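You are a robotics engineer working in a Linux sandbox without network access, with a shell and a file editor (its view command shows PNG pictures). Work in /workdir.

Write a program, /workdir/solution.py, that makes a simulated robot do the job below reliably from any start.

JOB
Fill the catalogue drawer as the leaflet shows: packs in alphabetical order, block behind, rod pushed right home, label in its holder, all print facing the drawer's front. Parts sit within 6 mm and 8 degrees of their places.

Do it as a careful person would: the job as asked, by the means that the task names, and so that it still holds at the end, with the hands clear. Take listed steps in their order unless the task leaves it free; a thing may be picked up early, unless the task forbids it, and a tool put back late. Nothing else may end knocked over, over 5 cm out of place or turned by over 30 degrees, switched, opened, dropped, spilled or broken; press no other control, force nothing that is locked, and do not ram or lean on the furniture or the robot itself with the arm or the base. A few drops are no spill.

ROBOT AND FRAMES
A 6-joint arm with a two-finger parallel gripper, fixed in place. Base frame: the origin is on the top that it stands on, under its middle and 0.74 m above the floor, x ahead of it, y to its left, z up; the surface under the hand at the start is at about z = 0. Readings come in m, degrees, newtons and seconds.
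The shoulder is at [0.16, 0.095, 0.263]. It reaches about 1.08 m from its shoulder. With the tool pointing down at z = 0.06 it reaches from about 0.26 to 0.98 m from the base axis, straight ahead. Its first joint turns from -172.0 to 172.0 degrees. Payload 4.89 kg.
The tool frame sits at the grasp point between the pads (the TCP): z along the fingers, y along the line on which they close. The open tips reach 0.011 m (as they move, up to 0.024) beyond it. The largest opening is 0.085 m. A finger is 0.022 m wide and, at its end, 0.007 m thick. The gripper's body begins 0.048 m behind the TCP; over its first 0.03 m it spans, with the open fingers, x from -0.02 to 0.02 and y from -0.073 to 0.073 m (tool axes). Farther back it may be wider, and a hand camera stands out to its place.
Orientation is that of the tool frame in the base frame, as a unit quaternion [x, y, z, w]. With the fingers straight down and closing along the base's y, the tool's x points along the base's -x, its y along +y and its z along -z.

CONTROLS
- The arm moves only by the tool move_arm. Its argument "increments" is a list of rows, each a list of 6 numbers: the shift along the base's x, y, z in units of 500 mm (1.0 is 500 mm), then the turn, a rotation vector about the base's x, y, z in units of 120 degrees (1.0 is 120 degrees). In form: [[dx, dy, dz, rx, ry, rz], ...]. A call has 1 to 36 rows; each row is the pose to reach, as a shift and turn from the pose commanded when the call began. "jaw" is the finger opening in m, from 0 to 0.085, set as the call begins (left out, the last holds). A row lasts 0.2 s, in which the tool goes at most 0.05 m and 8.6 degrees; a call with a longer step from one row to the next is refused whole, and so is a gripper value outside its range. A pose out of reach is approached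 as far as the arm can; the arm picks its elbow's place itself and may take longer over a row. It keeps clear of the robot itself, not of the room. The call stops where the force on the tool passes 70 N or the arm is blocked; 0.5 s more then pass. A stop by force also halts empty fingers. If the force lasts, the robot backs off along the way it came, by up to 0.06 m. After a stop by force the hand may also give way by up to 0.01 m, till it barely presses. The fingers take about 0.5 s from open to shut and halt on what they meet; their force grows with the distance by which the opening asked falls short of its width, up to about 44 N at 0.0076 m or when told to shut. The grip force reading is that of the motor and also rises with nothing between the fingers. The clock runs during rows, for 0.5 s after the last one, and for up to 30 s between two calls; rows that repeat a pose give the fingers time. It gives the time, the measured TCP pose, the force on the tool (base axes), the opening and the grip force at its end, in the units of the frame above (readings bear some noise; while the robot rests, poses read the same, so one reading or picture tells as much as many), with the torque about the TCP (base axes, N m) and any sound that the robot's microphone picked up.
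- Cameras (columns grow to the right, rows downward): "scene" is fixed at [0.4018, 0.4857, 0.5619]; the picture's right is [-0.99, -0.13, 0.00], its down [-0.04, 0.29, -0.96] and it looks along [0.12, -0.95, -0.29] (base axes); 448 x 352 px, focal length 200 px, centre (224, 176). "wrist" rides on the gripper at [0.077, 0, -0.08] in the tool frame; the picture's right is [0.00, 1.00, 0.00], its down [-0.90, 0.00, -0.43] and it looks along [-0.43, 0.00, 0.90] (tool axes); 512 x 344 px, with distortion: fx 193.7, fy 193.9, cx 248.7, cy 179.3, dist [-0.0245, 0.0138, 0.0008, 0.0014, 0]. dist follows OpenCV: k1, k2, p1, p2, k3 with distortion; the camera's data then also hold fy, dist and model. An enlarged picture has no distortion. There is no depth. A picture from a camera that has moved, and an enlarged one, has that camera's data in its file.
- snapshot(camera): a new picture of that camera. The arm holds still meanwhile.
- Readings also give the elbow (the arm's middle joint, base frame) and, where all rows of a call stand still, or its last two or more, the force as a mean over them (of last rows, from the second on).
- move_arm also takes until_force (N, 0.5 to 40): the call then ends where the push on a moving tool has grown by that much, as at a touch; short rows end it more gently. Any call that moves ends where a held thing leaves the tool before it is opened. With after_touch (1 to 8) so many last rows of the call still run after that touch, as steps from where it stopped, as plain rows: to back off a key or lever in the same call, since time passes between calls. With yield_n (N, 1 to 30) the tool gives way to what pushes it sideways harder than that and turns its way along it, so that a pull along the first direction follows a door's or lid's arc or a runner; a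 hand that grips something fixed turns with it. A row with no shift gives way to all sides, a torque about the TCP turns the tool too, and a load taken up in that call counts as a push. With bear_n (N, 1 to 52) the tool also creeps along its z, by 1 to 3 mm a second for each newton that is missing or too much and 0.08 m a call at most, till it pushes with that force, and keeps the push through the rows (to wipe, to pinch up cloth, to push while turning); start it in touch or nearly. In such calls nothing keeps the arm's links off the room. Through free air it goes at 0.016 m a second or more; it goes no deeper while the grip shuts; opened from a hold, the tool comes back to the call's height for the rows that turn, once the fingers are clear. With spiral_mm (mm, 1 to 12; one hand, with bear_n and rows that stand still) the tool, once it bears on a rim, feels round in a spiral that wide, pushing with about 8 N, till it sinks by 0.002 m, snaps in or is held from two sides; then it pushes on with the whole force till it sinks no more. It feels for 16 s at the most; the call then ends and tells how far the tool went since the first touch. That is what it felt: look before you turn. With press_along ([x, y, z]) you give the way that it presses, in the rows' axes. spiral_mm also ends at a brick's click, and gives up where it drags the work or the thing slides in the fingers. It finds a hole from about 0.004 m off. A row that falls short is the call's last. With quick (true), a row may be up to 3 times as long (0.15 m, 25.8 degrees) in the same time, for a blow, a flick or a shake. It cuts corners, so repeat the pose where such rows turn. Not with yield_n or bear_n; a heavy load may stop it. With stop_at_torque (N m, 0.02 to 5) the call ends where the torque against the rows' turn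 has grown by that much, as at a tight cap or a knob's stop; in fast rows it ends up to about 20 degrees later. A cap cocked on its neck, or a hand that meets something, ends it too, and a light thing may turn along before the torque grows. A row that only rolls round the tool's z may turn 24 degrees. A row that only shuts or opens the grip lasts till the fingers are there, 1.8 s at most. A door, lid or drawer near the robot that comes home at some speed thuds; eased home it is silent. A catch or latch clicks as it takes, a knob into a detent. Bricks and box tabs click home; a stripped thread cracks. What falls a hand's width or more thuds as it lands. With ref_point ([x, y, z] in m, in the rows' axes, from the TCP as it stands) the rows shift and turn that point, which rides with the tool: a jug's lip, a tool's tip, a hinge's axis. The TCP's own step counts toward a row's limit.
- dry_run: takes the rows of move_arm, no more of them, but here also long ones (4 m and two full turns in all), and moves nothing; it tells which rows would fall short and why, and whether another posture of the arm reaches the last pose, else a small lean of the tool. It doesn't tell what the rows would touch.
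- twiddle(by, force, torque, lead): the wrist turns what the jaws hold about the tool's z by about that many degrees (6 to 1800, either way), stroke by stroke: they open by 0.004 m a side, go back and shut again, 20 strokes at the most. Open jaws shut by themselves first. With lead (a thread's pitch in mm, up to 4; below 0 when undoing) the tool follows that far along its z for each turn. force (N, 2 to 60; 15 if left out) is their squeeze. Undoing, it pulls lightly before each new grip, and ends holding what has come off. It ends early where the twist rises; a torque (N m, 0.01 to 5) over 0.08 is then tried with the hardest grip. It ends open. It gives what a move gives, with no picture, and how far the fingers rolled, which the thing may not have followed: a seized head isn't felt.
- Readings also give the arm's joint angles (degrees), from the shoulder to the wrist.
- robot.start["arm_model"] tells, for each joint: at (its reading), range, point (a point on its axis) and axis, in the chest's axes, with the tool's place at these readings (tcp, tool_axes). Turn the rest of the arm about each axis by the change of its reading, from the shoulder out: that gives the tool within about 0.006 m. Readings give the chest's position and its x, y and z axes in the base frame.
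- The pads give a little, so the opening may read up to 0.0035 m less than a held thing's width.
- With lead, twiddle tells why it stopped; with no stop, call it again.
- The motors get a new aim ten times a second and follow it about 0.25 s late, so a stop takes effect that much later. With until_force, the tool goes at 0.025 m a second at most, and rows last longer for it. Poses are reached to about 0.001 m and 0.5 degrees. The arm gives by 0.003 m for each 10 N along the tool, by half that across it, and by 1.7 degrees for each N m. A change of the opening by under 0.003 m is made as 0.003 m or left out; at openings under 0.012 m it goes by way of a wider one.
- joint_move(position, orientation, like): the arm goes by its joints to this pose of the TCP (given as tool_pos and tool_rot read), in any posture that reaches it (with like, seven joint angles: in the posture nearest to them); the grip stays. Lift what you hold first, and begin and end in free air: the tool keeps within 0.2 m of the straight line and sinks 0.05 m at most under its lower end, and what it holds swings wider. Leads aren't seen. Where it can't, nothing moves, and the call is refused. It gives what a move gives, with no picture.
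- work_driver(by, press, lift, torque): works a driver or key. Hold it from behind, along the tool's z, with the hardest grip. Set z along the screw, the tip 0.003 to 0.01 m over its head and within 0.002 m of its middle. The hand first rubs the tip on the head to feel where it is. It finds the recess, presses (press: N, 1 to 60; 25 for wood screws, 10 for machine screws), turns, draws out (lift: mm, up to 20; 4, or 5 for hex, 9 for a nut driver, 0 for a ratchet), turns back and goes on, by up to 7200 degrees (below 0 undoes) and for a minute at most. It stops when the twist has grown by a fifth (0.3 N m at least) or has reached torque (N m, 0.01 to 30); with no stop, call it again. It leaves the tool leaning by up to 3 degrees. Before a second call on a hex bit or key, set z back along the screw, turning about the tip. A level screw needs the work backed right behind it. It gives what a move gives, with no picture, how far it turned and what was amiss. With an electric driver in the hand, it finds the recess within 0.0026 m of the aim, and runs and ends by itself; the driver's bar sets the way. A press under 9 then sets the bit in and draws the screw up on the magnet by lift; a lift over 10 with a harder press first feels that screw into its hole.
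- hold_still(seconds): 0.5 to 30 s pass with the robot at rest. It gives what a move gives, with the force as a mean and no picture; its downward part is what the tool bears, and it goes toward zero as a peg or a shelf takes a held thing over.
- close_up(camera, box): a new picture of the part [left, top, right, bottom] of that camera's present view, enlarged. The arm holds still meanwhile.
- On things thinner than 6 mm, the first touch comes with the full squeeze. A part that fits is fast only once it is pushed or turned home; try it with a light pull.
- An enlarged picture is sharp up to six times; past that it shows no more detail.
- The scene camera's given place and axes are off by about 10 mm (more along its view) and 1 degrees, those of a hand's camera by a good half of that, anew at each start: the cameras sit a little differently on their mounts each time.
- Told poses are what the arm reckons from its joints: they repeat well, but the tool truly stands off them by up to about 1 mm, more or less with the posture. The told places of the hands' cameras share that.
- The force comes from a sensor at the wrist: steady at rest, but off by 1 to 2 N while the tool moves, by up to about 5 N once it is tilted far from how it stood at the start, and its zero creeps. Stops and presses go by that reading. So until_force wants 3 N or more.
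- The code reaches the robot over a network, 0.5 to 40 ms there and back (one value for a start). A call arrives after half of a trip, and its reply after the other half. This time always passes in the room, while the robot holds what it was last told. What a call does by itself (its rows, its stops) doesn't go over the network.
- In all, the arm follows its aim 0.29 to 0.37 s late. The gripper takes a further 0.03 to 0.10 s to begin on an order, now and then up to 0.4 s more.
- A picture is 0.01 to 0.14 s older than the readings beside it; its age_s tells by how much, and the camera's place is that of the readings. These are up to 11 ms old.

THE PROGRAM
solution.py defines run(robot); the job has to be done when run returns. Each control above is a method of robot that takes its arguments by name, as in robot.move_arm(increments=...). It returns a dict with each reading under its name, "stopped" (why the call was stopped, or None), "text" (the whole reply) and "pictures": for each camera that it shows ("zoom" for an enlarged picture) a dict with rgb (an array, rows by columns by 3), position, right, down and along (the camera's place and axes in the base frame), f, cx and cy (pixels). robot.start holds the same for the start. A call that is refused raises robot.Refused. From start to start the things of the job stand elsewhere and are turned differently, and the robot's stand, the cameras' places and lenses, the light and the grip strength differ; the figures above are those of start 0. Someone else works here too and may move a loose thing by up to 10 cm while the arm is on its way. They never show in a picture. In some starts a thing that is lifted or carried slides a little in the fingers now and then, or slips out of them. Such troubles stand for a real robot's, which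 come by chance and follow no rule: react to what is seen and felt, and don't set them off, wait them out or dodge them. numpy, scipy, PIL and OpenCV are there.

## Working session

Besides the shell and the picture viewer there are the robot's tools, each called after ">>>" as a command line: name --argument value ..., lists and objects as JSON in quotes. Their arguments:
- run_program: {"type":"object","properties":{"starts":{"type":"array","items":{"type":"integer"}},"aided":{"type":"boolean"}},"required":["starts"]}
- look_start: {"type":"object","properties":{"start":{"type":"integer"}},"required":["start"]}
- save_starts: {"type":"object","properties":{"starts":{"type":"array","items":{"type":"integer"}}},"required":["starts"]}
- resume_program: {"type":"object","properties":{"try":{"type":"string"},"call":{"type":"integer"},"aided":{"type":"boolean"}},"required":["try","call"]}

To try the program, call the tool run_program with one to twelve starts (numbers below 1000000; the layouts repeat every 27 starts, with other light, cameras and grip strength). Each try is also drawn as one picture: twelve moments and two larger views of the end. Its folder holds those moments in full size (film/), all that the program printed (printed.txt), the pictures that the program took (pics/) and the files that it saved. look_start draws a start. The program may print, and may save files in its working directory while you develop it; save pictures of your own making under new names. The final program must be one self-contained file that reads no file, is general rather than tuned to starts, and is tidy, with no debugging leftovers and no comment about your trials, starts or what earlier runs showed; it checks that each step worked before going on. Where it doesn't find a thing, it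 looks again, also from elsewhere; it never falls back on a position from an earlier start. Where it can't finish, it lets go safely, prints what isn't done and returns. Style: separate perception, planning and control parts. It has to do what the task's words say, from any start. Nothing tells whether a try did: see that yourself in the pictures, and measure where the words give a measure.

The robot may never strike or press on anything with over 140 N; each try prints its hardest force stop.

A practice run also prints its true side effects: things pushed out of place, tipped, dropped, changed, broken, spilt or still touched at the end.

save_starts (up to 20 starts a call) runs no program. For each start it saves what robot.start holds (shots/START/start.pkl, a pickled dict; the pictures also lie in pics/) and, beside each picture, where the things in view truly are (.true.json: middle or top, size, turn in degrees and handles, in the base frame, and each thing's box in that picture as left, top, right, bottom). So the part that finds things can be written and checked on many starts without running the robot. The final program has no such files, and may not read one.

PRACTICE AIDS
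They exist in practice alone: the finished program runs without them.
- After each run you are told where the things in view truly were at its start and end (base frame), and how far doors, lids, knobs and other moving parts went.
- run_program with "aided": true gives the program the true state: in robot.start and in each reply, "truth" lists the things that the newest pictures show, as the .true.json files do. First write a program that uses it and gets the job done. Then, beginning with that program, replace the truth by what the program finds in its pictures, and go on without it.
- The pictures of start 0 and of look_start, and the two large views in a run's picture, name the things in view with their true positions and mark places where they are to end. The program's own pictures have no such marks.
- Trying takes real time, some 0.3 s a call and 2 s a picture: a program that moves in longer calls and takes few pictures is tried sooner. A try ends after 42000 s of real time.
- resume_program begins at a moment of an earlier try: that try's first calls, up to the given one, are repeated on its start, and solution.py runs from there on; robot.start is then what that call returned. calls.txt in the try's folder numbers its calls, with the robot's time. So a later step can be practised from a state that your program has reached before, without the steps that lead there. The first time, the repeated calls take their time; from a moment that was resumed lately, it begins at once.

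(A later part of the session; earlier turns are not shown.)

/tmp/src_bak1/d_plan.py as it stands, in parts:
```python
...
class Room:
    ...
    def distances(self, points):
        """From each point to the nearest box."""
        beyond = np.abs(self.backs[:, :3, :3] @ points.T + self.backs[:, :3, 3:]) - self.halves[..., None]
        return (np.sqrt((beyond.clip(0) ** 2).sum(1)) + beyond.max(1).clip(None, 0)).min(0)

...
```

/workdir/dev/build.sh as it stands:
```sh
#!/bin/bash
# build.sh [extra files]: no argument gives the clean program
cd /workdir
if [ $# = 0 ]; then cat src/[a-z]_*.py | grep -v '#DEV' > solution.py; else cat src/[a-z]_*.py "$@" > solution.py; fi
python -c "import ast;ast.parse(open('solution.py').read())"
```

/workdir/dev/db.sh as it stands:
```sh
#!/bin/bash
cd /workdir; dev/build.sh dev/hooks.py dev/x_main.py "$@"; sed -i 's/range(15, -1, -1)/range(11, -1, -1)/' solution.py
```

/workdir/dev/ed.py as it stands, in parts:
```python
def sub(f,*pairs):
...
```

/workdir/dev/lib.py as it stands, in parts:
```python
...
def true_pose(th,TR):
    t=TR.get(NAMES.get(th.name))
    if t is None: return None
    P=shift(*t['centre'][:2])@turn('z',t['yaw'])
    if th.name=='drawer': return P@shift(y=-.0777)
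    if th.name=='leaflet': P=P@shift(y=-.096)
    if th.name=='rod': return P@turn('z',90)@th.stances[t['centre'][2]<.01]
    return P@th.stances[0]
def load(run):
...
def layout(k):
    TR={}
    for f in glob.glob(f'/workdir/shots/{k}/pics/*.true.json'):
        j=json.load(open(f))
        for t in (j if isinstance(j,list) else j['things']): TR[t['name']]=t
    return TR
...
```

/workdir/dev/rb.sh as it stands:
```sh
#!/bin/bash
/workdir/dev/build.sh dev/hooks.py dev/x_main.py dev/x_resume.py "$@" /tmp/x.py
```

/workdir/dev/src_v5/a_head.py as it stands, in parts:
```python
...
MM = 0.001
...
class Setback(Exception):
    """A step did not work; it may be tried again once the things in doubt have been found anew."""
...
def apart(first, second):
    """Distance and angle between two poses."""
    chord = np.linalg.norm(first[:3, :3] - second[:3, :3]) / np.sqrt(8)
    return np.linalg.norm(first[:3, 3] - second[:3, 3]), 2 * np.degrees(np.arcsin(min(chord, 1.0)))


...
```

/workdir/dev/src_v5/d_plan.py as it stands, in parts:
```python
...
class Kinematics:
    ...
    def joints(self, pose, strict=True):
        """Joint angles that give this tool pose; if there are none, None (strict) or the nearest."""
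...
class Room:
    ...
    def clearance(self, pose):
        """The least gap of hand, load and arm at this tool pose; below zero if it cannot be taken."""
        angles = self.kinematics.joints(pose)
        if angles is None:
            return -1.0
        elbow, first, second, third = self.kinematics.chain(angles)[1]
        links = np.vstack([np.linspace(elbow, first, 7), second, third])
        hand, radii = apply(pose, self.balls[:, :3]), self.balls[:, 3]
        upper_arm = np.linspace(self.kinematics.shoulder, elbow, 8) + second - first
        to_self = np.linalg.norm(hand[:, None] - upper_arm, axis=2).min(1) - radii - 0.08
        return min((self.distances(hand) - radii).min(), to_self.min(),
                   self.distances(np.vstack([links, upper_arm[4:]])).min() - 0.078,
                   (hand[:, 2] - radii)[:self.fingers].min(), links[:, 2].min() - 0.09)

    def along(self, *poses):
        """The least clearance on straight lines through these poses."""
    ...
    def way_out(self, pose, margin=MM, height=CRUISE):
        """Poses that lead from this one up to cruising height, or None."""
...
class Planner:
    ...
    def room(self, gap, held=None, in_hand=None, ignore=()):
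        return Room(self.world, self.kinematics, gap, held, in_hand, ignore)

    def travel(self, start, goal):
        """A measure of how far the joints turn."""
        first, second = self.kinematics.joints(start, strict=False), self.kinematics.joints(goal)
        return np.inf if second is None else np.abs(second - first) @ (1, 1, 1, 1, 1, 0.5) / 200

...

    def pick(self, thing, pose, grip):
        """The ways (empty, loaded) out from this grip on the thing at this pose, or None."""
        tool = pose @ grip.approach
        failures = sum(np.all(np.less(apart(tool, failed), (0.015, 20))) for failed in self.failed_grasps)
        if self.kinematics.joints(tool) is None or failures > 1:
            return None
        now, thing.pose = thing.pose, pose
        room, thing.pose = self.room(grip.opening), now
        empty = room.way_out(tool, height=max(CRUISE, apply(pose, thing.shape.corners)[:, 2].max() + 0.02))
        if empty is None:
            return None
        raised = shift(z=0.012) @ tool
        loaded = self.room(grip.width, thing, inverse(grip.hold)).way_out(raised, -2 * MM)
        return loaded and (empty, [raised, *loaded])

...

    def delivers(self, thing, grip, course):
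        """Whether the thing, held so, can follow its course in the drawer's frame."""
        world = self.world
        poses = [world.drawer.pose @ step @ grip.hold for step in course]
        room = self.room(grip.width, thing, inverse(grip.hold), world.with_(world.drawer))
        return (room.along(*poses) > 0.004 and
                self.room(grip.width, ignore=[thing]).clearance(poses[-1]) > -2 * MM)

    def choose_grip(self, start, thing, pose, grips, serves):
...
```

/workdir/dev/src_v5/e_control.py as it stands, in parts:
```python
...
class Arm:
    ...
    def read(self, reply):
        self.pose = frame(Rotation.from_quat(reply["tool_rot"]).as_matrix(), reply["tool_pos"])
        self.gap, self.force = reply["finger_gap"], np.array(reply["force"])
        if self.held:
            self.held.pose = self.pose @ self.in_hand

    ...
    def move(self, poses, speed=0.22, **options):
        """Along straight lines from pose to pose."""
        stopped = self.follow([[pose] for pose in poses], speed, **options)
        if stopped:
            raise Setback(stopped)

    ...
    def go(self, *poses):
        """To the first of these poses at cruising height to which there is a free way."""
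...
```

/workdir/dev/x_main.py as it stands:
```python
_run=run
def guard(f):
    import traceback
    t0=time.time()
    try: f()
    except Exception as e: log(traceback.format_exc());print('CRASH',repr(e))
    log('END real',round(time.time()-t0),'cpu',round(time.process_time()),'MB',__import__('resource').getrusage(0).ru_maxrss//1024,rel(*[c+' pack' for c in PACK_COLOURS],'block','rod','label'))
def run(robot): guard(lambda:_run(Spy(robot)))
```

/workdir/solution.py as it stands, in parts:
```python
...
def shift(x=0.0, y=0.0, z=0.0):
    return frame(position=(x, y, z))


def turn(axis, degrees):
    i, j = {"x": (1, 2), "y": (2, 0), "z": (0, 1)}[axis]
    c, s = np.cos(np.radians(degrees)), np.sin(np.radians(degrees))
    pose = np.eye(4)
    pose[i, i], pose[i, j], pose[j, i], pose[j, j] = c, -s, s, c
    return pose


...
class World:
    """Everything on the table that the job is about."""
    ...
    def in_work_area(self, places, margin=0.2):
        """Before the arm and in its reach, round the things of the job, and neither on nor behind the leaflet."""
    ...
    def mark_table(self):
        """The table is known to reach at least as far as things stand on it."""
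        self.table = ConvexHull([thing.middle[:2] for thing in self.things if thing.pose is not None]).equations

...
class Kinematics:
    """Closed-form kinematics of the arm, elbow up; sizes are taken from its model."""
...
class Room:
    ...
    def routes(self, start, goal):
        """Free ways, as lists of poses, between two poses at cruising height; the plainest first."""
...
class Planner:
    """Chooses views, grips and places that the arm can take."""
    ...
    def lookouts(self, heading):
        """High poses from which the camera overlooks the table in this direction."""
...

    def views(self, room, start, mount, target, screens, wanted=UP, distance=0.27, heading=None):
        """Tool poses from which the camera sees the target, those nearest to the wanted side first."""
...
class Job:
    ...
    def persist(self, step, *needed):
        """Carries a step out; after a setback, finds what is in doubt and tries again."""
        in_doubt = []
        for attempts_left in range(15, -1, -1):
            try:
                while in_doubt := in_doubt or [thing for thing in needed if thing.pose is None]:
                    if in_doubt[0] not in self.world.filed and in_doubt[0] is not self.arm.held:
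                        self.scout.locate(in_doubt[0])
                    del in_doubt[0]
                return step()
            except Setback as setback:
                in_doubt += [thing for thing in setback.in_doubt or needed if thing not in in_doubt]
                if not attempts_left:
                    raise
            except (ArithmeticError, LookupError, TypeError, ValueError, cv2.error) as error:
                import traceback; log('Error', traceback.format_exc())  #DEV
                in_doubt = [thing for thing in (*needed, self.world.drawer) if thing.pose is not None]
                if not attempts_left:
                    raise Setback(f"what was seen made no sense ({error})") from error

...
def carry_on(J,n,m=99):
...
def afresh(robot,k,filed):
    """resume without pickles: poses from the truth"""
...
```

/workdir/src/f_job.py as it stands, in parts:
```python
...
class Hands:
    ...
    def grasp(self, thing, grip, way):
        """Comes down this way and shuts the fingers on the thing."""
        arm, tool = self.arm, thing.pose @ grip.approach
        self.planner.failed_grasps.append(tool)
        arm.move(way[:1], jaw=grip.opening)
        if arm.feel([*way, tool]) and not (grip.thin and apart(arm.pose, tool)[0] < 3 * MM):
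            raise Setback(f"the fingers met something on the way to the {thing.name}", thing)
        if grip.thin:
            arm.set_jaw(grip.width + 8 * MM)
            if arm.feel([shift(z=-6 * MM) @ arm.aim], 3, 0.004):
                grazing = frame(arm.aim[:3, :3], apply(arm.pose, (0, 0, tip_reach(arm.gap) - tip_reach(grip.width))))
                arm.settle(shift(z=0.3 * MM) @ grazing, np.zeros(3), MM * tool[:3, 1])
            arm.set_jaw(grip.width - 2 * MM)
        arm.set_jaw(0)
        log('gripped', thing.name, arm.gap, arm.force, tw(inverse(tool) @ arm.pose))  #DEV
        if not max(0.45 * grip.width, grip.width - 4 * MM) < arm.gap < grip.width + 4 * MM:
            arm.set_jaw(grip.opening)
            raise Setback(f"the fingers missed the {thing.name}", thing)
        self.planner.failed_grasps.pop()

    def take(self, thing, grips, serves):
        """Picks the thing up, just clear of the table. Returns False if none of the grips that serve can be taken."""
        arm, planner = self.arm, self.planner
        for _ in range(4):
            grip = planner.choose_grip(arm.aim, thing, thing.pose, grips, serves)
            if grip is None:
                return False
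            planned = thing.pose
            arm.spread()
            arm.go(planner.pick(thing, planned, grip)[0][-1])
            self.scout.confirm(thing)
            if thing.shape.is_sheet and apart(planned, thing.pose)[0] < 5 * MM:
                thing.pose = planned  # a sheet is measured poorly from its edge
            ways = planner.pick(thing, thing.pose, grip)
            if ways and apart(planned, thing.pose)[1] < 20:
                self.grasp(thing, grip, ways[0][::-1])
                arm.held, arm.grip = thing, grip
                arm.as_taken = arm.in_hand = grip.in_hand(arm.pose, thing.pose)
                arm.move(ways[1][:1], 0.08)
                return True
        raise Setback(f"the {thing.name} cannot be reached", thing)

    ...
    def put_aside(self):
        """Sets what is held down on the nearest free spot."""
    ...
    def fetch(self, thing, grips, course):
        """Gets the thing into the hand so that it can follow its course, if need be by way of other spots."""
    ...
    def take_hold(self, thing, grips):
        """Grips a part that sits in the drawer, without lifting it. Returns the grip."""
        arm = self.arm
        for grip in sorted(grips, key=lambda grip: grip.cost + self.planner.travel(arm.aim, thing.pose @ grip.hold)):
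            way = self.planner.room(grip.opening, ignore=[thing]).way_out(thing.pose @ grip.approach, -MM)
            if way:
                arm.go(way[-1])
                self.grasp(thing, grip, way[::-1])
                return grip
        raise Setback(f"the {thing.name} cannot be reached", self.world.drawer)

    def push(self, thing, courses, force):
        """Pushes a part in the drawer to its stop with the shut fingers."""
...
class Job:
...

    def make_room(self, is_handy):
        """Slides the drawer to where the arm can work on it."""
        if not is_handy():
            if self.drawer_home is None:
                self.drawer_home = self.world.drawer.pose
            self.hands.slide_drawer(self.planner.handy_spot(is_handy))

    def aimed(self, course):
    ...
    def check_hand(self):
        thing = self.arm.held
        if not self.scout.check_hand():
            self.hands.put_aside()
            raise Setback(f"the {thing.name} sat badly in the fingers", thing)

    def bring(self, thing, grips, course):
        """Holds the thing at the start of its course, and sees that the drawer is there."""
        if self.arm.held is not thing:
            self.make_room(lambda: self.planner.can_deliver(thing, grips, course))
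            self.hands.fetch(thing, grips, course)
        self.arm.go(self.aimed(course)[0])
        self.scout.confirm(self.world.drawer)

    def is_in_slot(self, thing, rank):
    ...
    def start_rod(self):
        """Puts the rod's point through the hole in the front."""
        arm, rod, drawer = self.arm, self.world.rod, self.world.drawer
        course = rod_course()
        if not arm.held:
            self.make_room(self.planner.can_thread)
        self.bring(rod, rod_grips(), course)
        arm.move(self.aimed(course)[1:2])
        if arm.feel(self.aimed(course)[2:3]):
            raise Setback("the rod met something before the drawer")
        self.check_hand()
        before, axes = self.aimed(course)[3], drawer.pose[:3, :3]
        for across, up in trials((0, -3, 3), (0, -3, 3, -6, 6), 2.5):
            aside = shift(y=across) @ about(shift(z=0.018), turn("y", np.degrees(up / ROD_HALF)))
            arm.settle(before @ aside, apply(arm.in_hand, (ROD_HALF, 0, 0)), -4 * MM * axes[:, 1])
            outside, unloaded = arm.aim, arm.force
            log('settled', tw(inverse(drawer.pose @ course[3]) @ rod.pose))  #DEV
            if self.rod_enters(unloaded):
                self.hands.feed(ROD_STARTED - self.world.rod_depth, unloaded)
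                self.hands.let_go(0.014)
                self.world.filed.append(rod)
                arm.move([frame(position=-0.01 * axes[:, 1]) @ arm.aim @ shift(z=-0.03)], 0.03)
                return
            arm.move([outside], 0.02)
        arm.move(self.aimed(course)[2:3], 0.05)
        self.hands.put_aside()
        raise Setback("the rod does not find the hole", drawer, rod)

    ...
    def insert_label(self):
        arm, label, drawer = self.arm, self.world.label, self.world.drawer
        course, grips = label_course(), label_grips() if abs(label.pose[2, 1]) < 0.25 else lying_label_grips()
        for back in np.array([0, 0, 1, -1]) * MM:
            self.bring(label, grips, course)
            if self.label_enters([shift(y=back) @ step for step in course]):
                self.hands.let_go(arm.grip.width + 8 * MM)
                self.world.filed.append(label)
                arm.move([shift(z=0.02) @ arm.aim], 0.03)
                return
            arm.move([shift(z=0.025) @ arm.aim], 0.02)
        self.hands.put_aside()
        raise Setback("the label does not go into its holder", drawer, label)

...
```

```bash
cd /workdir && cat dev/t_plan.py | cut -c1-200 | head -40; python - <<'E'
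exec(open('/workdir/dev/ed.py').read())
sub('src/d_plan.py',
("""        return min((self.distances(hand) - radii).min(), to_self.min(),
                   self.distances(np.vstack([links, upper_arm[4:]])).min() - 0.078,
""","""        to_arm = self.distances(np.vstack([np.linspace(upper_arm[-1], elbow, 4, endpoint=False), upper_arm[4:], links]))
        return min((self.distances(hand) - radii).min(), to_self.min(), to_arm[:4].min() - 0.096, to_arm.min() - 0.078,
"""),
("""    def pick(self, thing, pose, grip):
""","""    @contextlib.contextmanager
    def trying(self, tool):
        \"\"\"A grasp at this tool pose counts as failed unless the block runs to its end.\"\"\"
        self.failed_grasps.append(tool)
        yield
        self.failed_grasps.pop()

    def failures(self, tool):
        return sum(np.all(np.less(apart(tool, failed), (0.015, 20))) for failed in self.failed_grasps)

    def pick(self, thing, pose, grip):
"""),
("""        failures = sum(np.all(np.less(apart(tool, failed), (0.015, 20))) for failed in self.failed_grasps)
        if self.kinematics.joints(tool) is None or failures > 1:
""","""        if self.kinematics.joints(tool) is None or self.failures(tool) > 1:
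"""),
("    def delivers(self, thing, grip, course):","    def delivers(self, thing, grip, course, leeway=0):"),
("""        return (room.along(*poses) > 0.004 and
                self.room(grip.width, ignore=[thing]).clearance(poses[-1]) > -2 * MM)
""","""        return (room.along(*poses) > 4 * MM - leeway and
                self.room(grip.width, ignore=[thing]).clearance(poses[-1]) > -2 * MM - leeway)
"""))
sub('src/f_job.py',
("""        self.planner.failed_grasps.append(tool)
        arm.move(way[:1], jaw=grip.opening)
""","""        arm.move(way[:1], jaw=grip.opening)
"""),
("""            raise Setback(f"the fingers missed the {thing.name}", thing)
        self.planner.failed_grasps.pop()
""","""            raise Setback(f"the fingers missed the {thing.name}", thing)
"""),
("""            arm.go(planner.pick(thing, planned, grip)[0][-1])
""","""            with planner.trying(planned @ grip.approach):
                arm.go(planner.pick(thing, planned, grip)[0][-1])
"""),
("""                self.grasp(thing, grip, ways[0][::-1])
""","""                with planner.trying(thing.pose @ grip.approach):
                    self.grasp(thing, grip, ways[0][::-1])
"""),
(("""        arm = self.arm
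        for grip in sorted(grips, key=lambda grip: grip.cost + self.planner.travel""","""        raise Setback(f"the {thing.name} cannot be reached", self.world.drawer)

    def push("""),
"""        arm, planner = self.arm, self.planner
        options = [(grip, thing.pose @ grip.approach) for grip in grips]
        costs = [grip.cost + planner.travel(arm.aim, tool) + planner.failures(tool) // 2 * 10 for grip, tool in options]
        for grip, tool in (options[index] for index in np.argsort(costs)):
            way = planner.room(grip.opening, ignore=[thing]).way_out(tool, -MM)
            if way:
                with planner.trying(tool):
                    arm.go(way[-1])
                    self.grasp(thing, grip, way[::-1])
                return grip
"""),
("""        if not is_handy():
            if self.drawer_home is None:
""","""        if not is_handy():
            if self.arm.held:
                self.start_over("there is no room at the drawer")
            if self.drawer_home is None:
"""),
("""    def make_room(self, is_handy):
""","""    def start_over(self, reason):
        \"\"\"Puts the held thing aside, to be found and taken anew.\"\"\"
        thing = self.arm.held
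        self.hands.put_aside()
        raise Setback(reason, self.world.drawer, thing)

    def make_room(self, is_handy):
"""),
("""        thing = self.arm.held
        if not self.scout.check_hand():
            self.hands.put_aside()
            raise Setback(f"the {thing.name} sat badly in the fingers", thing)
""","""        if not self.scout.check_hand():
            self.start_over(f"the {self.arm.held.name} sat badly in the fingers")
"""),
("""            self.hands.fetch(thing, grips, course)
        self.arm.go(""","""            self.hands.fetch(thing, grips, course)
        elif not self.planner.delivers(thing, self.arm.grip, course, 4 * MM):
            self.start_over(f"the {thing.name} cannot be put in as it is held")
        self.arm.go("""),
("""        self.hands.put_aside()
        raise Setback("the rod does not find the hole", drawer, rod)
""","""        self.start_over("the rod does not find the hole")
"""),
("""        self.hands.put_aside()
        raise Setback("the label does not go into its holder", drawer, label)
""","""        self.start_over("the label does not go into its holder")
"""),
("""        arm, label, drawer = self.arm, self.world.label, self.world.drawer
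        course, grips = label""","""        arm, label = self.arm, self.world.label
        course, grips = label"""),
("""        if not arm.held:
            self.make_room(self.planner.can_thread)
""","""        self.make_room(self.planner.can_thread)
"""))
E
cat dev/ed.py; diff dev/src_v5/f_job.py src/f_job.py | head -90
```

```text
exec(open('/workdir/dev/lib.py').read())
import sys
for k in range(int(sys.argv[1]),27,int(sys.argv[2])):
    st=pickle.load(open(f'/workdir/shots/{k}/start.pkl','rb'));TR=layout(k);W=World();P=Planner(W,Kinematics(st));t0=time.time()
    for t in [W.drawer,W.leaflet,*W.loose]: t.pose=true_pose(t,TR)
    if W.stand.pose is None and W.label.pose is not None: W.stand.pose=upright(W.label.pose)
    W.mark_table();out=[];A=P.lookouts(0)[0]
    def errand(t,g,c):
        if t.pose is None: return '?'
        if not P.can_deliver(t,g,c): return 'NODELIV'
        x=P.choose_grip(A,t,t.pose,g,lambda q:P.delivers(t,q,c))
        if x: return f'{x.cost:.0f}'
        d=P.detour(t,[q for q in plainest(g,12) if P.delivers(t,q,c)])
        return f'shift({d[0][0].cost:.1f},{apart(d[1],t.pose)[0]:.2f},{np.degrees(np.arccos(-d[0][0].hold[2,2])):.0f},r{d[0][0].roll})' if d else 'NONE'
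    for r,t in enumerate([*W.packs,W.block]):
        out.append(errand(t,*((pack_grips(),pack_course(r)) if r<5 else (block_grips(),block_course()))));t.pose=W.drawer.pose@slot(r);W.filed.append(t)
    if not P.can_thread():
        s=P.handy_spot(P.can_thread);out.append(f'slide{tw(inverse(W.drawer.pose@shift(y=.078))@s@shift(y=.078))[[0,1,5]].round()}');W.put(W.drawer,s)
    out.append('rod:'+errand(W.rod,rod_grips(),rod_course()));W.rod.pose=W.drawer.pose@rod_at(ROD_HOME);W.filed.append(W.rod)
    out.append('label:'+errand(W.label,label_grips(),label_course()))
    print(k,*out,f'{time.time()-t0:.0f}s',flush=True)
def sub(f,*pairs):
    f='/workdir/'+f;s=open(f).read()
    for a,b in pairs:
        if isinstance(a,tuple):
            i=s.index(a[0]);j=s.index(a[1],i) if a[1] else len(s);s=s[:i]+b+s[j:]
        else:
            assert s.count(a)==1,(f,a,s.count(a));s=s.replace(a,b)
    open(f,'w').write(s)
20d19
<         self.planner.failed_grasps.append(tool)
35d33
<         self.planner.failed_grasps.pop()
46c44,45
<             arm.go(planner.pick(thing, planned, grip)[0][-1])
---
>             with planner.trying(planned @ grip.approach):
>                 arm.go(planner.pick(thing, planned, grip)[0][-1])
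52c51,52
<                 self.grasp(thing, grip, ways[0][::-1])
---
>                 with planner.trying(thing.pose @ grip.approach):
>                     self.grasp(thing, grip, ways[0][::-1])
120,122c120,124
<         arm = self.arm
<         for grip in sorted(grips, key=lambda grip: grip.cost + self.planner.travel(arm.aim, thing.pose @ grip.hold)):
<             way = self.planner.room(grip.opening, ignore=[thing]).way_out(thing.pose @ grip.approach, -MM)
---
>         arm, planner = self.arm, self.planner
>         options = [(grip, thing.pose @ grip.approach) for grip in grips]
>         costs = [grip.cost + planner.travel(arm.aim, tool) + planner.failures(tool) // 2 * 10 for grip, tool in options]
>         for grip, tool in (options[index] for index in np.argsort(costs)):
>             way = planner.room(grip.opening, ignore=[thing]).way_out(tool, -MM)
124,125c126,128
<                 arm.go(way[-1])
<                 self.grasp(thing, grip, way[::-1])
---
>                 with planner.trying(tool):
>                     arm.go(way[-1])
>                     self.grasp(thing, grip, way[::-1])
183a187,192
>     def start_over(self, reason):
>         """Puts the held thing aside, to be found and taken anew."""
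>         thing = self.arm.held
>         self.hands.put_aside()
>         raise Setback(reason, self.world.drawer, thing)
> 
186a196,197
>             if self.arm.held:
>                 self.start_over("there is no room at the drawer")
196d206
<         thing = self.arm.held
198,199c208
<             self.hands.put_aside()
<             raise Setback(f"the {thing.name} sat badly in the fingers", thing)
---
>             self.start_over(f"the {self.arm.held.name} sat badly in the fingers")
205a215,216
>         elif not self.planner.delivers(thing, self.arm.grip, course, 4 * MM):
>             self.start_over(f"the {thing.name} cannot be put in as it is held")
252,253c263
<         if not arm.held:
<             self.make_room(self.planner.can_thread)
---
>         self.make_room(self.planner.can_thread)
273,274c283
<         self.hands.put_aside()
<         raise Setback("the rod does not find the hole", drawer, rod)
---
>         self.start_over("the rod does not find the hole")
333c342
<             if first[1, 3] < 4 * MM:
---
>             if first[1, 3] < slack + MM:
345c354
<         arm, label, drawer = self.arm, self.world.label, self.world.drawer
---
>         arm, label = self.arm, self.world.label
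355,356c364
<         self.hands.put_aside()
<         raise Setback("the label does not go into its holder", drawer, label)
---
>         self.start_over("the label does not go into its holder")
```

```bash
cd /workdir && nproc; head -12 dev/lib.py | cut -c1-200; cat dev/t_route.py | cut -c1-200; dev/db.sh; (for i in 0 1 2; do timeout 550 python dev/t_plan.py $i 3 > /tmp/p$i.txt 2>&1 & done; wait); sort -n /tmp/p?.txt
```

```text
2
import pickle,glob,re,time,os,json
def source(parts):
    return ''.join(open(f).read() for f in sorted(glob.glob('/workdir/src/[%s]_*.py'%parts)))
src=source(os.environ.get('PARTS','abcd'))
if '#MAT#' in src: src=src.replace('#MAT#','\n'.join(f'"{m}":((0,0,0),(1,1,1)),' for m in 'table red yellow green blue purple cards paper walnut brass front oak brown kraft'.split()))
exec(src)
np.set_printoptions(precision=2,suppress=True,linewidth=200)
NAMES={'drawer':'oak catalogue drawer','block':'follower block','rod':'brass card rod','rod rest':'rod rest','label':'drawer label','label stand':'slotted label stand','leaflet':'catalogue leaflet',**
def true_pose(th,TR):
    t=TR.get(NAMES.get(th.name))
    if t is None: return None
    P=shift(*t['centre'][:2])@turn('z',t['yaw'])
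exec(open('/workdir/dev/lib.py').read())
import sys
rng=np.random.default_rng(1);bad=0;N=0;t0=time.time()
for run in ('044_start102','044_start106'):
    s,W,P=state(run,int(sorted(glob.glob(f'/workdir/runs/{run}/s2[45]*.pkl'))[0][-7:-4]),7);R=P.room(.085);cur=P.lookout(0);mount=s.lens.mount
    for i in range(120):
        tg=np.array([rng.uniform(-.15,.6),rng.uniform(-.5,.6),.025])
        if not W.in_work_area(tg): continue
        V=list(itertools.islice(P.views(R,cur,mount,tg,[],wanted=(turn('z',rng.uniform(0,360))@turn('y',28))[:3,2]),8));N+=1
        for j,v in enumerate(V):
            if R.route(cur,v): cur=v;break
        else: j=99
        if j: print(run,j,len(V),tg,P.kinematics.joints(cur,False))
        if not R.route(cur,P.lookout(rng.choice([-78,0,78]))): print('no way out',P.kinematics.joints(cur,False))
print(N,time.time()-t0)
0 0 0 0 0 1 0 rod:2 label:0 0s
1 0 0 0 0 1 0 rod:shift(-0.2,0.09,35,r0) label:? 8s
2 0 0 0 0 1 0 rod:-1 label:1 1s
3 0 0 0 0 4 0 rod:-1 label:0 0s
4 0 0 1 0 0 0 rod:1 label:0 0s
5 2 0 0 0 0 0 rod:shift(-0.2,0.12,35,r0) label:0 4s
6 0 0 0 0 0 0 rod:2 label:0 1s
7 0 1 0 0 0 0 slide[  0.  -0. -30.] rod:1 label:0 1s
8 0 0 0 0 0 0 rod:shift(-1.2,0.06,20,r0) label:0 4s
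9 0 0 0 0 0 0 rod:-1 label:0 1s
10 0 0 0 0 3 0 rod:1 label:0 0s
11 0 0 0 0 1 0 slide[-0. -0. 30.] rod:0 label:1 1s
12 0 0 0 0 0 0 slide[  0.  -0. -45.] rod:shift(8.1,0.09,45,r0) label:0 5s
13 0 0 0 0 4 0 rod:0 label:0 0s
14 0 0 1 1 1 0 slide[-0. -0. 60.] rod:2 label:? 1s
15 0 1 0 0 1 0 rod:shift(-0.2,0.14,35,r0) label:0 5s
16 0 0 0 0 0 0 slide[-0. -0. 15.] rod:0 label:0 1s
17 0 0 0 0 0 0 rod:shift(-1.2,0.11,20,r0) label:0 1s
18 0 0 0 0 1 0 slide[-0. -0. 30.] rod:shift(-0.2,0.09,20,r0) label:0 1s
19 0 1 0 0 1 0 slide[  0.  -0. -15.] rod:1 label:0 1s
20 0 0 0 0 4 0 slide[  0.  -0. -15.] rod:2 label:0 1s
21 0 0 0 0 1 0 rod:0 label:0 0s
22 0 0 0 0 2 0 rod:-1 label:0 0s
23 0 0 0 0 0 0 slide[-0. -0. 30.] rod:1 label:1 1s
24 0 0 0 0 1 0 slide[-0. -0. 15.] rod:2 label:0 0s
25 0 0 0 0 0 0 rod:2 label:0 0s
26 0 0 0 0 1 0 rod:0 label:0 0s
```

```bash
cd /workdir && cat > dev/t_route.py <<'E'
exec(open('/workdir/dev/lib.py').read())
import sys
rng=np.random.default_rng(1);N=0;t0=time.time()
for k in map(int,sys.argv[1:]):
    st=pickle.load(open(f'/workdir/shots/{k}/start.pkl','rb'));TR=layout(k);W=World();P=Planner(W,Kinematics(st))
    for t in [W.drawer,W.leaflet,*W.loose]: t.pose=true_pose(t,TR)
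    W.mark_table();R=P.room(.085);cur=P.lookouts(0)[0];mount=shift(.077,0,-.08)
    for i in range(100):
        tg=np.array([rng.uniform(-.15,.6),rng.uniform(-.5,.6),.025])
        if not W.in_work_area(tg): continue
        V=list(itertools.islice(P.views(R,cur,mount,tg,[],wanted=(turn('z',rng.uniform(0,360))@turn('y',28))[:3,2]),8));N+=1
        for j,v in enumerate(V):
            if next(R.routes(cur,v),None): cur=v;break
        else: j=99
        if j: print(k,j,len(V),tg,P.kinematics.joints(cur,False))
        if not any(next(R.routes(cur,g),None) for g in P.lookouts(0)): print('no way out',k,P.kinematics.joints(cur,False))
print(N,time.time()-t0)
E
(timeout 400 python dev/t_route.py 4 10 21 & timeout 400 python dev/t_route.py 0 8 25; wait) | tail -20
cat > /tmp/x.py <<'E'
def run(robot):
    J=afresh(robot,301,4);J.world.packs[4].lost_at=np.array([.112,.385,0]);carry_on(J,7,9)
E
dev/rb.sh; sed -i 's/range(15, -1, -1)/range(5, -1, -1)/' solution.py
```

```text
10 1 8 [-0.08 -0.09  0.03] [118.26   9.92 129.84  87.76  87.38  28.68]
21 99 8 [-0.05 -0.03  0.03] [-23.   -12.14 100.77  93.79  79.13  66.86]
177 96.4441454410553
0 1 8 [-0.07 -0.28  0.03] [-125.43  -36.94  145.    119.64   95.86  -65.11]
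0 99 8 [-0.02 -0.29  0.03] [-66.81   7.78 136.91 137.19 125.04 -63.86]
8 1 8 [ 0.01 -0.04  0.03] [ 94.63  -0.25 136.67  88.19 102.25  43.05]
8 1 8 [0.06 0.11 0.03] [106.12  -1.09 138.89 106.74 111.43  -6.77]
8 99 8 [-0.11 -0.08  0.03] [-35.97  26.65  98.06  97.33  71.72  81.31]
8 99 8 [-0.09 -0.2   0.03] [-78.74  13.42 125.7  123.73 122.33 -43.42]
8 99 8 [-0.   -0.23  0.03] [-63.26  13.2  111.06 115.27  71.61 -95.25]
8 6 8 [ 0.   -0.11  0.03] [-113.8   -28.86  148.17  104.54  103.93  -82.9 ]
8 99 8 [ 0.01 -0.15  0.03] [-73.29  18.67 110.89  97.14  78.53 -18.03]
8 6 8 [-0.   -0.39  0.03] [-134.92  -42.12  148.45  118.2    77.8  -162.59]
8 2 8 [-0.05  0.11  0.03] [113.67   4.1  129.35 101.22 103.41  29.43]
8 5 8 [-0.08 -0.09  0.03] [116.76   9.75 129.99  87.71  88.56  27.76]
25 1 8 [-0.08 -0.09  0.03] [112.34   2.   134.12  86.75  88.88  54.74]
25 2 8 [-0.   -0.19  0.03] [-136.14  -37.41  147.2   101.     91.95 -136.51]
25 6 8 [-0.1   0.18  0.03] [107.83  -1.34 128.7  108.49  97.34  19.97]
25 2 8 [-0.04  0.15  0.03] [ 85.08  -7.14 135.05 104.99  91.92  -4.53]
168 157.1582715511322
```

>>> resume_program --try "080_start301" --call 236 --aided true

```text
start 301: the program ran to its end; ended at 585 s after 99 calls; force stops 0; side effects: none; picture: runs/084_start301/film.png
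truly, at the start (base frame, m): oak catalogue drawer middle [0.178, 0.38, 0.048], turned 82.0 degrees; red card pack middle [0.35, 0.226, 0.046], turned -60.0 degrees; yellow card pack middle [0.156, 0.778, 0.046], turned 119.0 degrees; green card pack middle [0.327, 0.681, 0.046], turned -89.0 degrees; blue card pack middle [0.048, 0.563, 0.046], turned -139.0 degrees; purple card pack middle [0.376, 0.702, 0.046], turned -95.0 degrees; follower block middle [0.254, 0.609, 0.048], turned -65.0 degrees; brass card rod middle [0.217, 0.135, 0.02], turned -12.0 degrees; drawer label middle [0.328, 0.104, 0.022], turned -87.0 degrees
truly, at the end (base frame, m): oak catalogue drawer middle [0.178, 0.38, 0.048], turned 82.0 degrees; red card pack middle [0.225, 0.374, 0.052], turned 82.0 degrees; yellow card pack middle [0.2, 0.378, 0.052], turned 83.0 degrees; green card pack middle [0.176, 0.379, 0.052], turned 83.0 degrees; blue card pack middle [0.153, 0.384, 0.052], turned 83.0 degrees; purple card pack middle [0.125, 0.386, 0.052], turned 82.0 degrees; follower block middle [0.102, 0.391, 0.054], turned 82.0 degrees; brass card rod middle [0.217, 0.135, 0.02], turned -12.0 degrees; drawer label middle [0.328, 0.104, 0.022], turned -87.0 degrees; rod rest middle [0.216, 0.135, 0.012], turned -102.0 degrees; slotted label stand middle [0.328, 0.104, 0.007], turned -87.0 degrees; catalogue leaflet middle [0.551, 0.428, 0.133], turned -82.0 degrees
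The drawer is filled.
```

```bash
cd /workdir && cut -c1-200 runs/084_start301/log.txt | uniq -f2 | tail -40
```

```text
[40 456] calibration [ -3.03  -0.13 -12.28  -0.04  -0.2    0.3 ] [0.12 0.21 0.2  0.15]
[40 456] STEP (4,) cpu 5
[46 466] accept purple pack [0.43 0.42 0.4 ] [110.73 391.4   62.5 ] -99.3 [-1.  0. -0.] T[112. 385.  76.] y82.0 t27
[55 477] REJECT3 purple pack [0.28 0.23 0.2 ] [112.75 401.88  65.12] 139.5 [-1.    0.07  0.06] T[112. 385.  76.] y82.0 t27
[55 477] askew at [120. 400.  60.]
[55 477] accept3 purple pack [0.73 0.73 0.73] [111.94 385.28  75.08] 82.5 [ 0.45 -0.06  0.89] T[112. 385.  76.] y82.0 t27
[58 510] accept purple pack [0.7  0.57 0.34] [111.98 385.46  75.08] 82.4 [ 0.45 -0.06  0.89] T[112. 385.  76.] y82.0 t27
[61 518] gripped purple pack 0.0235 [-1.4 -6.3  9.9] [-0.24  0.06  0.38  0.06  0.09 -0.03]
[66 525] accept drawer [0.69] [177.94 379.83  48.63] 82.5 T[178. 380.  48.] y82.0 t0
[67 525] hand purple pack 0.71 [ 0.11 -0.3  -0.16  0.   -0.39 -0.11] gap 0.0235 [101.28 390.81 169.  ] nom [100.98 391.05 169.09] T[100. 391. 170.] y82.0 t12
[68 532] lowered [0. 0.] False 0.2
[76 543] accept drawer [0.61] [178.07 380.29  48.73] 82.5 T[178. 380.  48.] y82.0 t0
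[77 543] measure purple pack 0.69 [-0.72  1.42  0.01 -0.    0.    0.74] R[ -1.6 132.   52. ] y1.0 t0
[77 543] STEP (5,) cpu 66
[80 546] accept block [0.62] [253.92 609.4   47.83] -65.1 T[254. 609.  48.] y-65.0 t0
[83 553] gripped block 0.018 [0.1 0.  0.8] [-0.2  -0.09 -0.06 -0.02  0.   -0.12]
[89 566] accept drawer [0.62] [178.37 381.01  48.83] 82.3 T[178. 380.  48.] y82.0 t0
[90 566] hand block 0.61 [ 0.82  0.19  1.5   0.01 -0.24  0.02] gap 0.018 [ 87.46 392.7  170.69] nom [ 87.57 392.05 169.19] T[ 87. 392. 170.] y82.0 t0
[91 574] lowered [0. 0.] False 0.4
[98 584] accept drawer [0.53] [178.24 380.43  48.84] 82.4 T[178. 380.  48.] y82.0 t0
[99 584] measure block 0.63 [ 0.51 -0.14  0.01 -0.    0.   -0.19] R[  0.3 154.5  54. ] y0.0 t0
[99 584] STEP withdraw cpu 68
[99 584] END real 145 cpu 68 MB 441 R[ 0.6 30.3 52. ] y0.0 t0 R[ 1.1 55.6 52. ] y1.0 t0 R[-1.3 79.5 52. ] y1.0 t0 R[  0.5 103.   52. ] y1.0 t0 R[ -1.4 131.   52. ] y0.0 t0 R[  0.3 154.5  54. ] y0.0 t0
```

```bash
cd /workdir && dev/build.sh && python -c "import solution" && rm -rf dev/src_v6 && cp -r src dev/src_v6 && cat > dev/judge.py <<'E'
# lines: start  dx0 dy0 dyaw0 | drawer, 5 packs, block, rod, label as x y z yaw (mm, deg)
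import sys,numpy as np
np.set_printoptions(precision=1,suppress=True,linewidth=200)
T=np.array([[0,30.8+24.8*i,52+2*(i==5)] for i in range(6)]+[[0,78.7,17],[0,-1.85,81]])
for l in sys.stdin:
    if not l.strip(): continue
    v=np.array(l.replace('|',' ').replace(',',' ').split(),float);s,d0,E=int(v[0]),v[1:4],v[4:].reshape(9,4);d=E[0];a=np.radians(d[3])
    R=np.array([[np.cos(a),-np.sin(a)],[np.sin(a),np.cos(a)]]);L=np.c_[(E[1:,:2]-d[:2])@R+(0,77.7),E[1:,2]]
    ang=np.abs((E[1:,3]-d[3]+180)%360-180);ang[5]=min(ang[5],180-ang[5]);e=np.linalg.norm(L-T,axis=1)
    print(s,'OK ' if e.max()<6 and ang.max()<8 else 'BAD',e,'max deg',ang.max(),'drawer moved',round(np.hypot(*(d[:2]-d0[:2]))),'mm',(d[3]-d0[2]+180)%360-180,'deg')
E
```

```text
(no output)
```

>>> run_program --starts '[308,309,310,311,312,313,314,315]'

```text
start 308: the program ran to its end; ended at 898 s after 497 calls; force stops 0; side effects: none; picture: runs/085_start308/film.png
truly, at the start (base frame, m): oak catalogue drawer middle [0.25, 0.454, 0.048], turned -15.0 degrees; red card pack middle [0.323, 0.242, 0.046], turned 81.0 degrees; yellow card pack middle [0.107, 0.777, 0.046], turned -86.0 degrees; green card pack middle [0.451, 0.697, 0.046], turned -98.0 degrees; blue card pack middle [0.188, 0.721, 0.046], turned -71.0 degrees; purple card pack middle [0.353, 0.869, 0.046], turned 93.0 degrees; follower block middle [0.352, 0.719, 0.048], turned -85.0 degrees; brass card rod middle [0.247, 0.148, 0.02], turned 2.0 degrees; drawer label middle [0.341, 0.056, 0.022], turned -119.0 degrees
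truly, at the end (base frame, m): oak catalogue drawer middle [0.249, 0.453, 0.048], turned -14.0 degrees; red card pack middle [0.239, 0.408, 0.052], turned -14.0 degrees; yellow card pack middle [0.245, 0.432, 0.052], turned -14.0 degrees; green card pack middle [0.25, 0.455, 0.052], turned -14.0 degrees; blue card pack middle [0.257, 0.48, 0.052], turned -14.0 degrees; purple card pack middle [0.262, 0.504, 0.052], turned -14.0 degrees; follower block middle [0.269, 0.527, 0.054], turned -14.0 degrees; brass card rod middle [0.25, 0.454, 0.017], turned -14.0 degrees; drawer label middle [0.23, 0.376, 0.081], turned -14.0 degrees; rod rest middle [0.246, 0.147, 0.012], turned -88.0 degrees; slotted label stand middle [0.341, 0.056, 0.007], turned -119.0 degrees; catalogue leaflet middle [0.611, 0.544, 0.133], turned -94.0 degrees
The drawer is filled.

start 309: the program ran to its end; ended at 4235 s after 2167 calls; force stops 2, the hardest at 70 N; side effects: none; picture: runs/085_start309/film.png
truly, at the start (base frame, m): oak catalogue drawer middle [0.445, 0.037, 0.048], turned -102.0 degrees; red card pack middle [0.329, -0.151, 0.046], turned -108.0 degrees; yellow card pack middle [0.549, 0.373, 0.046], turned -165.0 degrees; green card pack middle [0.728, 0.065, 0.046], turned -112.0 degrees; blue card pack middle [0.576, 0.285, 0.046], turned -126.0 degrees; purple card pack middle [0.752, 0.291, 0.046], turned 142.0 degrees; follower block middle [0.643, 0.178, 0.048], turned -42.0 degrees; brass card rod middle [0.199, -0.13, 0.005], turned -36.0 degrees; drawer label middle [0.172, -0.284, 0.022], turned -116.0 degrees; catalogue leaflet middle [0.78, -0.112, 0.133], turned -137.0 degrees
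truly, at the end (base frame, m): oak catalogue drawer middle [0.444, 0.038, 0.048], turned -146.0 degrees; red card pack middle [0.417, 0.077, 0.052], turned -146.0 degrees; yellow card pack middle [0.432, 0.057, 0.052], turned -146.0 degrees; green card pack middle [0.446, 0.036, 0.052], turned -146.0 degrees; blue card pack middle [0.459, 0.015, 0.052], turned -146.0 degrees; purple card pack middle [0.474, -0.004, 0.052], turned -146.0 degrees; follower block middle [0.489, -0.026, 0.054], turned 35.0 degrees; brass card rod middle [0.187, -0.078, 0.005], turned 164.0 degrees; drawer label middle [0.172, -0.284, 0.022], turned -116.0 degrees; rod rest middle [0.144, -0.085, 0.012], turned -116.0 degrees; slotted label stand middle [0.172, -0.284, 0.007], turned -116.0 degrees
Gave up because the rod cannot be picked up where it lies. Not done: starting the rod, threading the rod, pushing the rod home, closing up the packs, fitting the label, putting the drawer back, the last check.

start 310: the program ran to its end; ended at 792 s after 453 calls; force stops 0; side effects: none; picture: runs/085_start310/film.png
truly, at the start (base frame, m): oak catalogue drawer middle [0.344, 0.498, 0.048], turned -155.0 degrees; red card pack middle [0.489, 0.27, 0.046], turned -37.0 degrees; yellow card pack middle [0.179, 0.862, 0.046], turned -69.0 degrees; green card pack middle [0.417, 0.755, 0.046], turned -149.0 degrees; blue card pack middle [0.107, 0.681, 0.046], turned -72.0 degrees; purple card pack middle [0.451, 0.884, 0.046], turned -14.0 degrees; follower block middle [0.304, 0.707, 0.048], turned -77.0 degrees; brass card rod middle [0.262, 0.192, 0.02], turned -27.0 degrees; drawer label middle [0.444, 0.098, 0.022], turned -99.0 degrees; catalogue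 leaflet middle [0.616, 0.566, 0.133], turned -87.0 degrees
truly, at the end (base frame, m): oak catalogue drawer middle [0.346, 0.495, 0.048], turned -154.0 degrees; red card pack middle [0.327, 0.536, 0.052], turned -154.0 degrees; yellow card pack middle [0.336, 0.514, 0.052], turned -154.0 degrees; green card pack middle [0.347, 0.491, 0.052], turned -154.0 degrees; blue card pack middle [0.359, 0.47, 0.052], turned -154.0 degrees; purple card pack middle [0.368, 0.447, 0.052], turned -154.0 degrees; follower block middle [0.379, 0.426, 0.054], turned -154.0 degrees; brass card rod middle [0.346, 0.494, 0.017], turned -154.0 degrees; drawer label middle [0.312, 0.566, 0.081], turned -154.0 degrees; catalogue leaflet middle [0.616, 0.566, 0.133], turned -87.0 degrees
The drawer is filled.

start 311: the program ran to its end; ended at 708 s after 393 calls; force stops 0; side effects: none; picture: runs/085_start311/film.png
truly, at the start (base frame, m): oak catalogue drawer middle [0.335, 0.225, 0.048], turned 101.0 degrees; red card pack middle [0.388, -0.005, 0.046], turned -65.0 degrees; yellow card pack middle [0.178, 0.654, 0.046], turned 118.0 degrees; green card pack middle [0.409, 0.463, 0.046], turned -97.0 degrees; blue card pack middle [0.128, 0.399, 0.046], turned 157.0 degrees; purple card pack middle [0.332, 0.621, 0.046], turned -99.0 degrees; follower block middle [0.227, 0.461, 0.048], turned -90.0 degrees; brass card rod middle [0.216, -0.067, 0.02], turned -33.0 degrees; drawer label middle [0.26, -0.197, 0.022], turned -78.0 degrees; catalogue leaflet middle [0.576, 0.193, 0.133], turned -94.0 degrees
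truly, at the end (base frame, m): oak catalogue drawer middle [0.336, 0.225, 0.048], turned 102.0 degrees; red card pack middle [0.381, 0.234, 0.052], turned 103.0 degrees; yellow card pack middle [0.357, 0.228, 0.052], turned 103.0 degrees; green card pack middle [0.332, 0.224, 0.052], turned 103.0 degrees; blue card pack middle [0.308, 0.219, 0.052], turned 103.0 degrees; purple card pack middle [0.284, 0.212, 0.052], turned 103.0 degrees; follower block middle [0.26, 0.208, 0.054], turned -77.0 degrees; brass card rod middle [0.335, 0.225, 0.017], turned 102.0 degrees; drawer label middle [0.413, 0.242, 0.081], turned 102.0 degrees; catalogue leaflet middle [0.576, 0.193, 0.133], turned -94.0 degrees
The drawer is filled.

start 312: the program ran to its end; ended at 725 s after 395 calls; force stops 0; side effects: none; picture: runs/085_start312/film.png
truly, at the start (base frame, m): oak catalogue drawer middle [0.264, 0.481, 0.048], turned 2.0 degrees; red card pack middle [0.404, 0.272, 0.046], turned -88.0 degrees; yellow card pack middle [0.179, 0.908, 0.046], turned -106.0 degrees; green card pack middle [0.484, 0.707, 0.046], turned -81.0 degrees; blue card pack middle [0.194, 0.657, 0.046], turned 134.0 degrees; purple card pack middle [0.399, 0.906, 0.046], turned -97.0 degrees; follower block middle [0.361, 0.694, 0.048], turned 169.0 degrees; brass card rod middle [0.064, 0.217, 0.02], turned -20.0 degrees; drawer label middle [0.359, 0.114, 0.022], turned -85.0 degrees; catalogue leaflet middle [0.591, 0.401, 0.133], turned -98.0 degrees; slotted label stand middle [0.359, 0.114, 0.007], turned -85.0 degrees
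truly, at the end (base frame, m): oak catalogue drawer middle [0.264, 0.484, 0.048], turned 2.0 degrees; red card pack middle [0.265, 0.437, 0.052], turned 2.0 degrees; yellow card pack middle [0.265, 0.461, 0.052], turned 2.0 degrees; green card pack middle [0.264, 0.487, 0.052], turned 2.0 degrees; blue card pack middle [0.263, 0.511, 0.052], turned 2.0 degrees; purple card pack middle [0.263, 0.536, 0.052], turned 2.0 degrees; follower block middle [0.26, 0.56, 0.054], turned 2.0 degrees; brass card rod middle [0.264, 0.485, 0.017], turned 2.0 degrees; drawer label middle [0.266, 0.405, 0.081], turned 2.0 degrees; catalogue leaflet middle [0.591, 0.401, 0.133], turned -98.0 degrees; rod rest middle [0.063, 0.216, 0.012], turned -110.0 degrees; slotted label stand middle [0.359, 0.114, 0.007], turned -85.0 degrees
The drawer is filled.

start 313: the program ran to its end; ended at 654 s after 368 calls; force stops 0; side effects: none; picture: runs/085_start313/film.png
truly, at the start (base frame, m): oak catalogue drawer middle [0.305, 0.478, 0.048], turned -28.0 degrees; red card pack middle [0.294, 0.165, 0.046], turned 72.0 degrees; yellow card pack middle [0.097, 0.806, 0.046], turned 87.0 degrees; green card pack middle [0.384, 0.712, 0.046], turned -115.0 degrees; blue card pack middle [0.203, 0.694, 0.046], turned -123.0 degrees; purple card pack middle [0.186, 0.837, 0.046], turned -47.0 degrees; follower block middle [0.295, 0.76, 0.048], turned -90.0 degrees; brass card rod middle [0.104, 0.298, 0.02], turned 7.0 degrees; drawer label middle [0.363, 0.105, 0.022], turned -71.0 degrees; rod rest middle [0.104, 0.297, 0.012], turned -83.0 degrees; catalogue leaflet middle [0.611, 0.547, 0.133], turned -95.0 degrees; slotted label stand middle [0.363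, 0.105, 0.007], turned -71.0 degrees
truly, at the end (base frame, m): oak catalogue drawer middle [0.308, 0.481, 0.048], turned -14.0 degrees; red card pack middle [0.297, 0.437, 0.052], turned -15.0 degrees; yellow card pack middle [0.302, 0.461, 0.052], turned -15.0 degrees; green card pack middle [0.309, 0.484, 0.052], turned -15.0 degrees; blue card pack middle [0.314, 0.507, 0.052], turned -15.0 degrees; purple card pack middle [0.321, 0.53, 0.052], turned -15.0 degrees; follower block middle [0.326, 0.554, 0.054], turned 165.0 degrees; brass card rod middle [0.308, 0.482, 0.017], turned -14.0 degrees; drawer label middle [0.288, 0.404, 0.081], turned -15.0 degrees; slotted label stand middle [0.363, 0.105, 0.007], turned -71.0 degrees; rod rest middle [0.104, 0.297, 0.012], turned -83.0 degrees; catalogue leaflet middle [0.611, 0.547, 0.133], turned -95.0 degrees
The drawer is filled.

start 314: the program ran to its end; ended at 972 s after 539 calls; force stops 0; side effects: none; picture: runs/085_start314/film.png
truly, at the start (base frame, m): oak catalogue drawer middle [0.526, -0.225, 0.048], turned 149.0 degrees; red card pack middle [0.339, -0.411, 0.046], turned 9.0 degrees; yellow card pack middle [0.881, -0.141, 0.046], turned -44.0 degrees; green card pack middle [0.681, -0.408, 0.046], turned -3.0 degrees; blue card pack middle [0.734, -0.234, 0.046], turned 174.0 degrees; purple card pack middle [0.839, -0.394, 0.046], turned 156.0 degrees; follower block middle [0.753, -0.304, 0.048], turned -6.0 degrees; brass card rod middle [0.179, -0.223, 0.005], turned 91.0 degrees; drawer label middle [0.165, -0.293, 0.022], turned -150.0 degrees
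truly, at the end (base frame, m): oak catalogue drawer middle [0.524, -0.227, 0.048], turned 149.0 degrees; red card pack middle [0.548, -0.187, 0.052], turned 149.0 degrees; yellow card pack middle [0.536, -0.208, 0.052], turned 149.0 degrees; green card pack middle [0.522, -0.228, 0.052], turned 149.0 degrees; blue card pack middle [0.51, -0.249, 0.052], turned 149.0 degrees; purple card pack middle [0.496, -0.275, 0.052], turned 149.0 degrees; follower block middle [0.483, -0.295, 0.054], turned -31.0 degrees; brass card rod middle [0.524, -0.228, 0.017], turned 149.0 degrees; drawer label middle [0.566, -0.159, 0.081], turned 149.0 degrees; rod rest middle [0.25, -0.18, 0.012], turned 180.0 degrees
The drawer is filled.

start 315: the program ran to its end; ended at 833 s after 503 calls; force stops 0; side effects: none; picture: runs/085_start315/film.png
truly, at the start (base frame, m): oak catalogue drawer middle [0.251, 0.447, 0.048], turned -24.0 degrees; red card pack middle [0.433, 0.291, 0.046], turned 87.0 degrees; yellow card pack middle [0.09, 0.767, 0.046], turned -94.0 degrees; green card pack middle [0.377, 0.703, 0.046], turned -106.0 degrees; blue card pack middle [0.192, 0.661, 0.046], turned -85.0 degrees; purple card pack middle [0.374, 0.92, 0.046], turned -91.0 degrees; follower block middle [0.266, 0.666, 0.048], turned -74.0 degrees; brass card rod middle [0.166, 0.217, 0.02], turned -37.0 degrees; drawer label middle [0.405, 0.102, 0.022], turned -113.0 degrees; rod rest middle [0.166, 0.217, 0.012], turned -127.0 degrees
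truly, at the end (base frame, m): oak catalogue drawer middle [0.25, 0.446, 0.048], turned -23.0 degrees; red card pack middle [0.231, 0.406, 0.052], turned -23.0 degrees; yellow card pack middle [0.242, 0.427, 0.052], turned -23.0 degrees; green card pack middle [0.251, 0.449, 0.052], turned -23.0 degrees; blue card pack middle [0.26, 0.471, 0.052], turned -23.0 degrees; purple card pack middle [0.27, 0.494, 0.052], turned -23.0 degrees; follower block middle [0.281, 0.515, 0.054], turned 157.0 degrees; brass card rod middle [0.251, 0.447, 0.017], turned -24.0 degrees; drawer label middle [0.219, 0.374, 0.081], turned -23.0 degrees; rod rest middle [0.164, 0.218, 0.012], turned -127.0 degrees; slotted label stand middle [0.405, 0.102, 0.007], turned -113.0 degrees
The drawer is filled.
```

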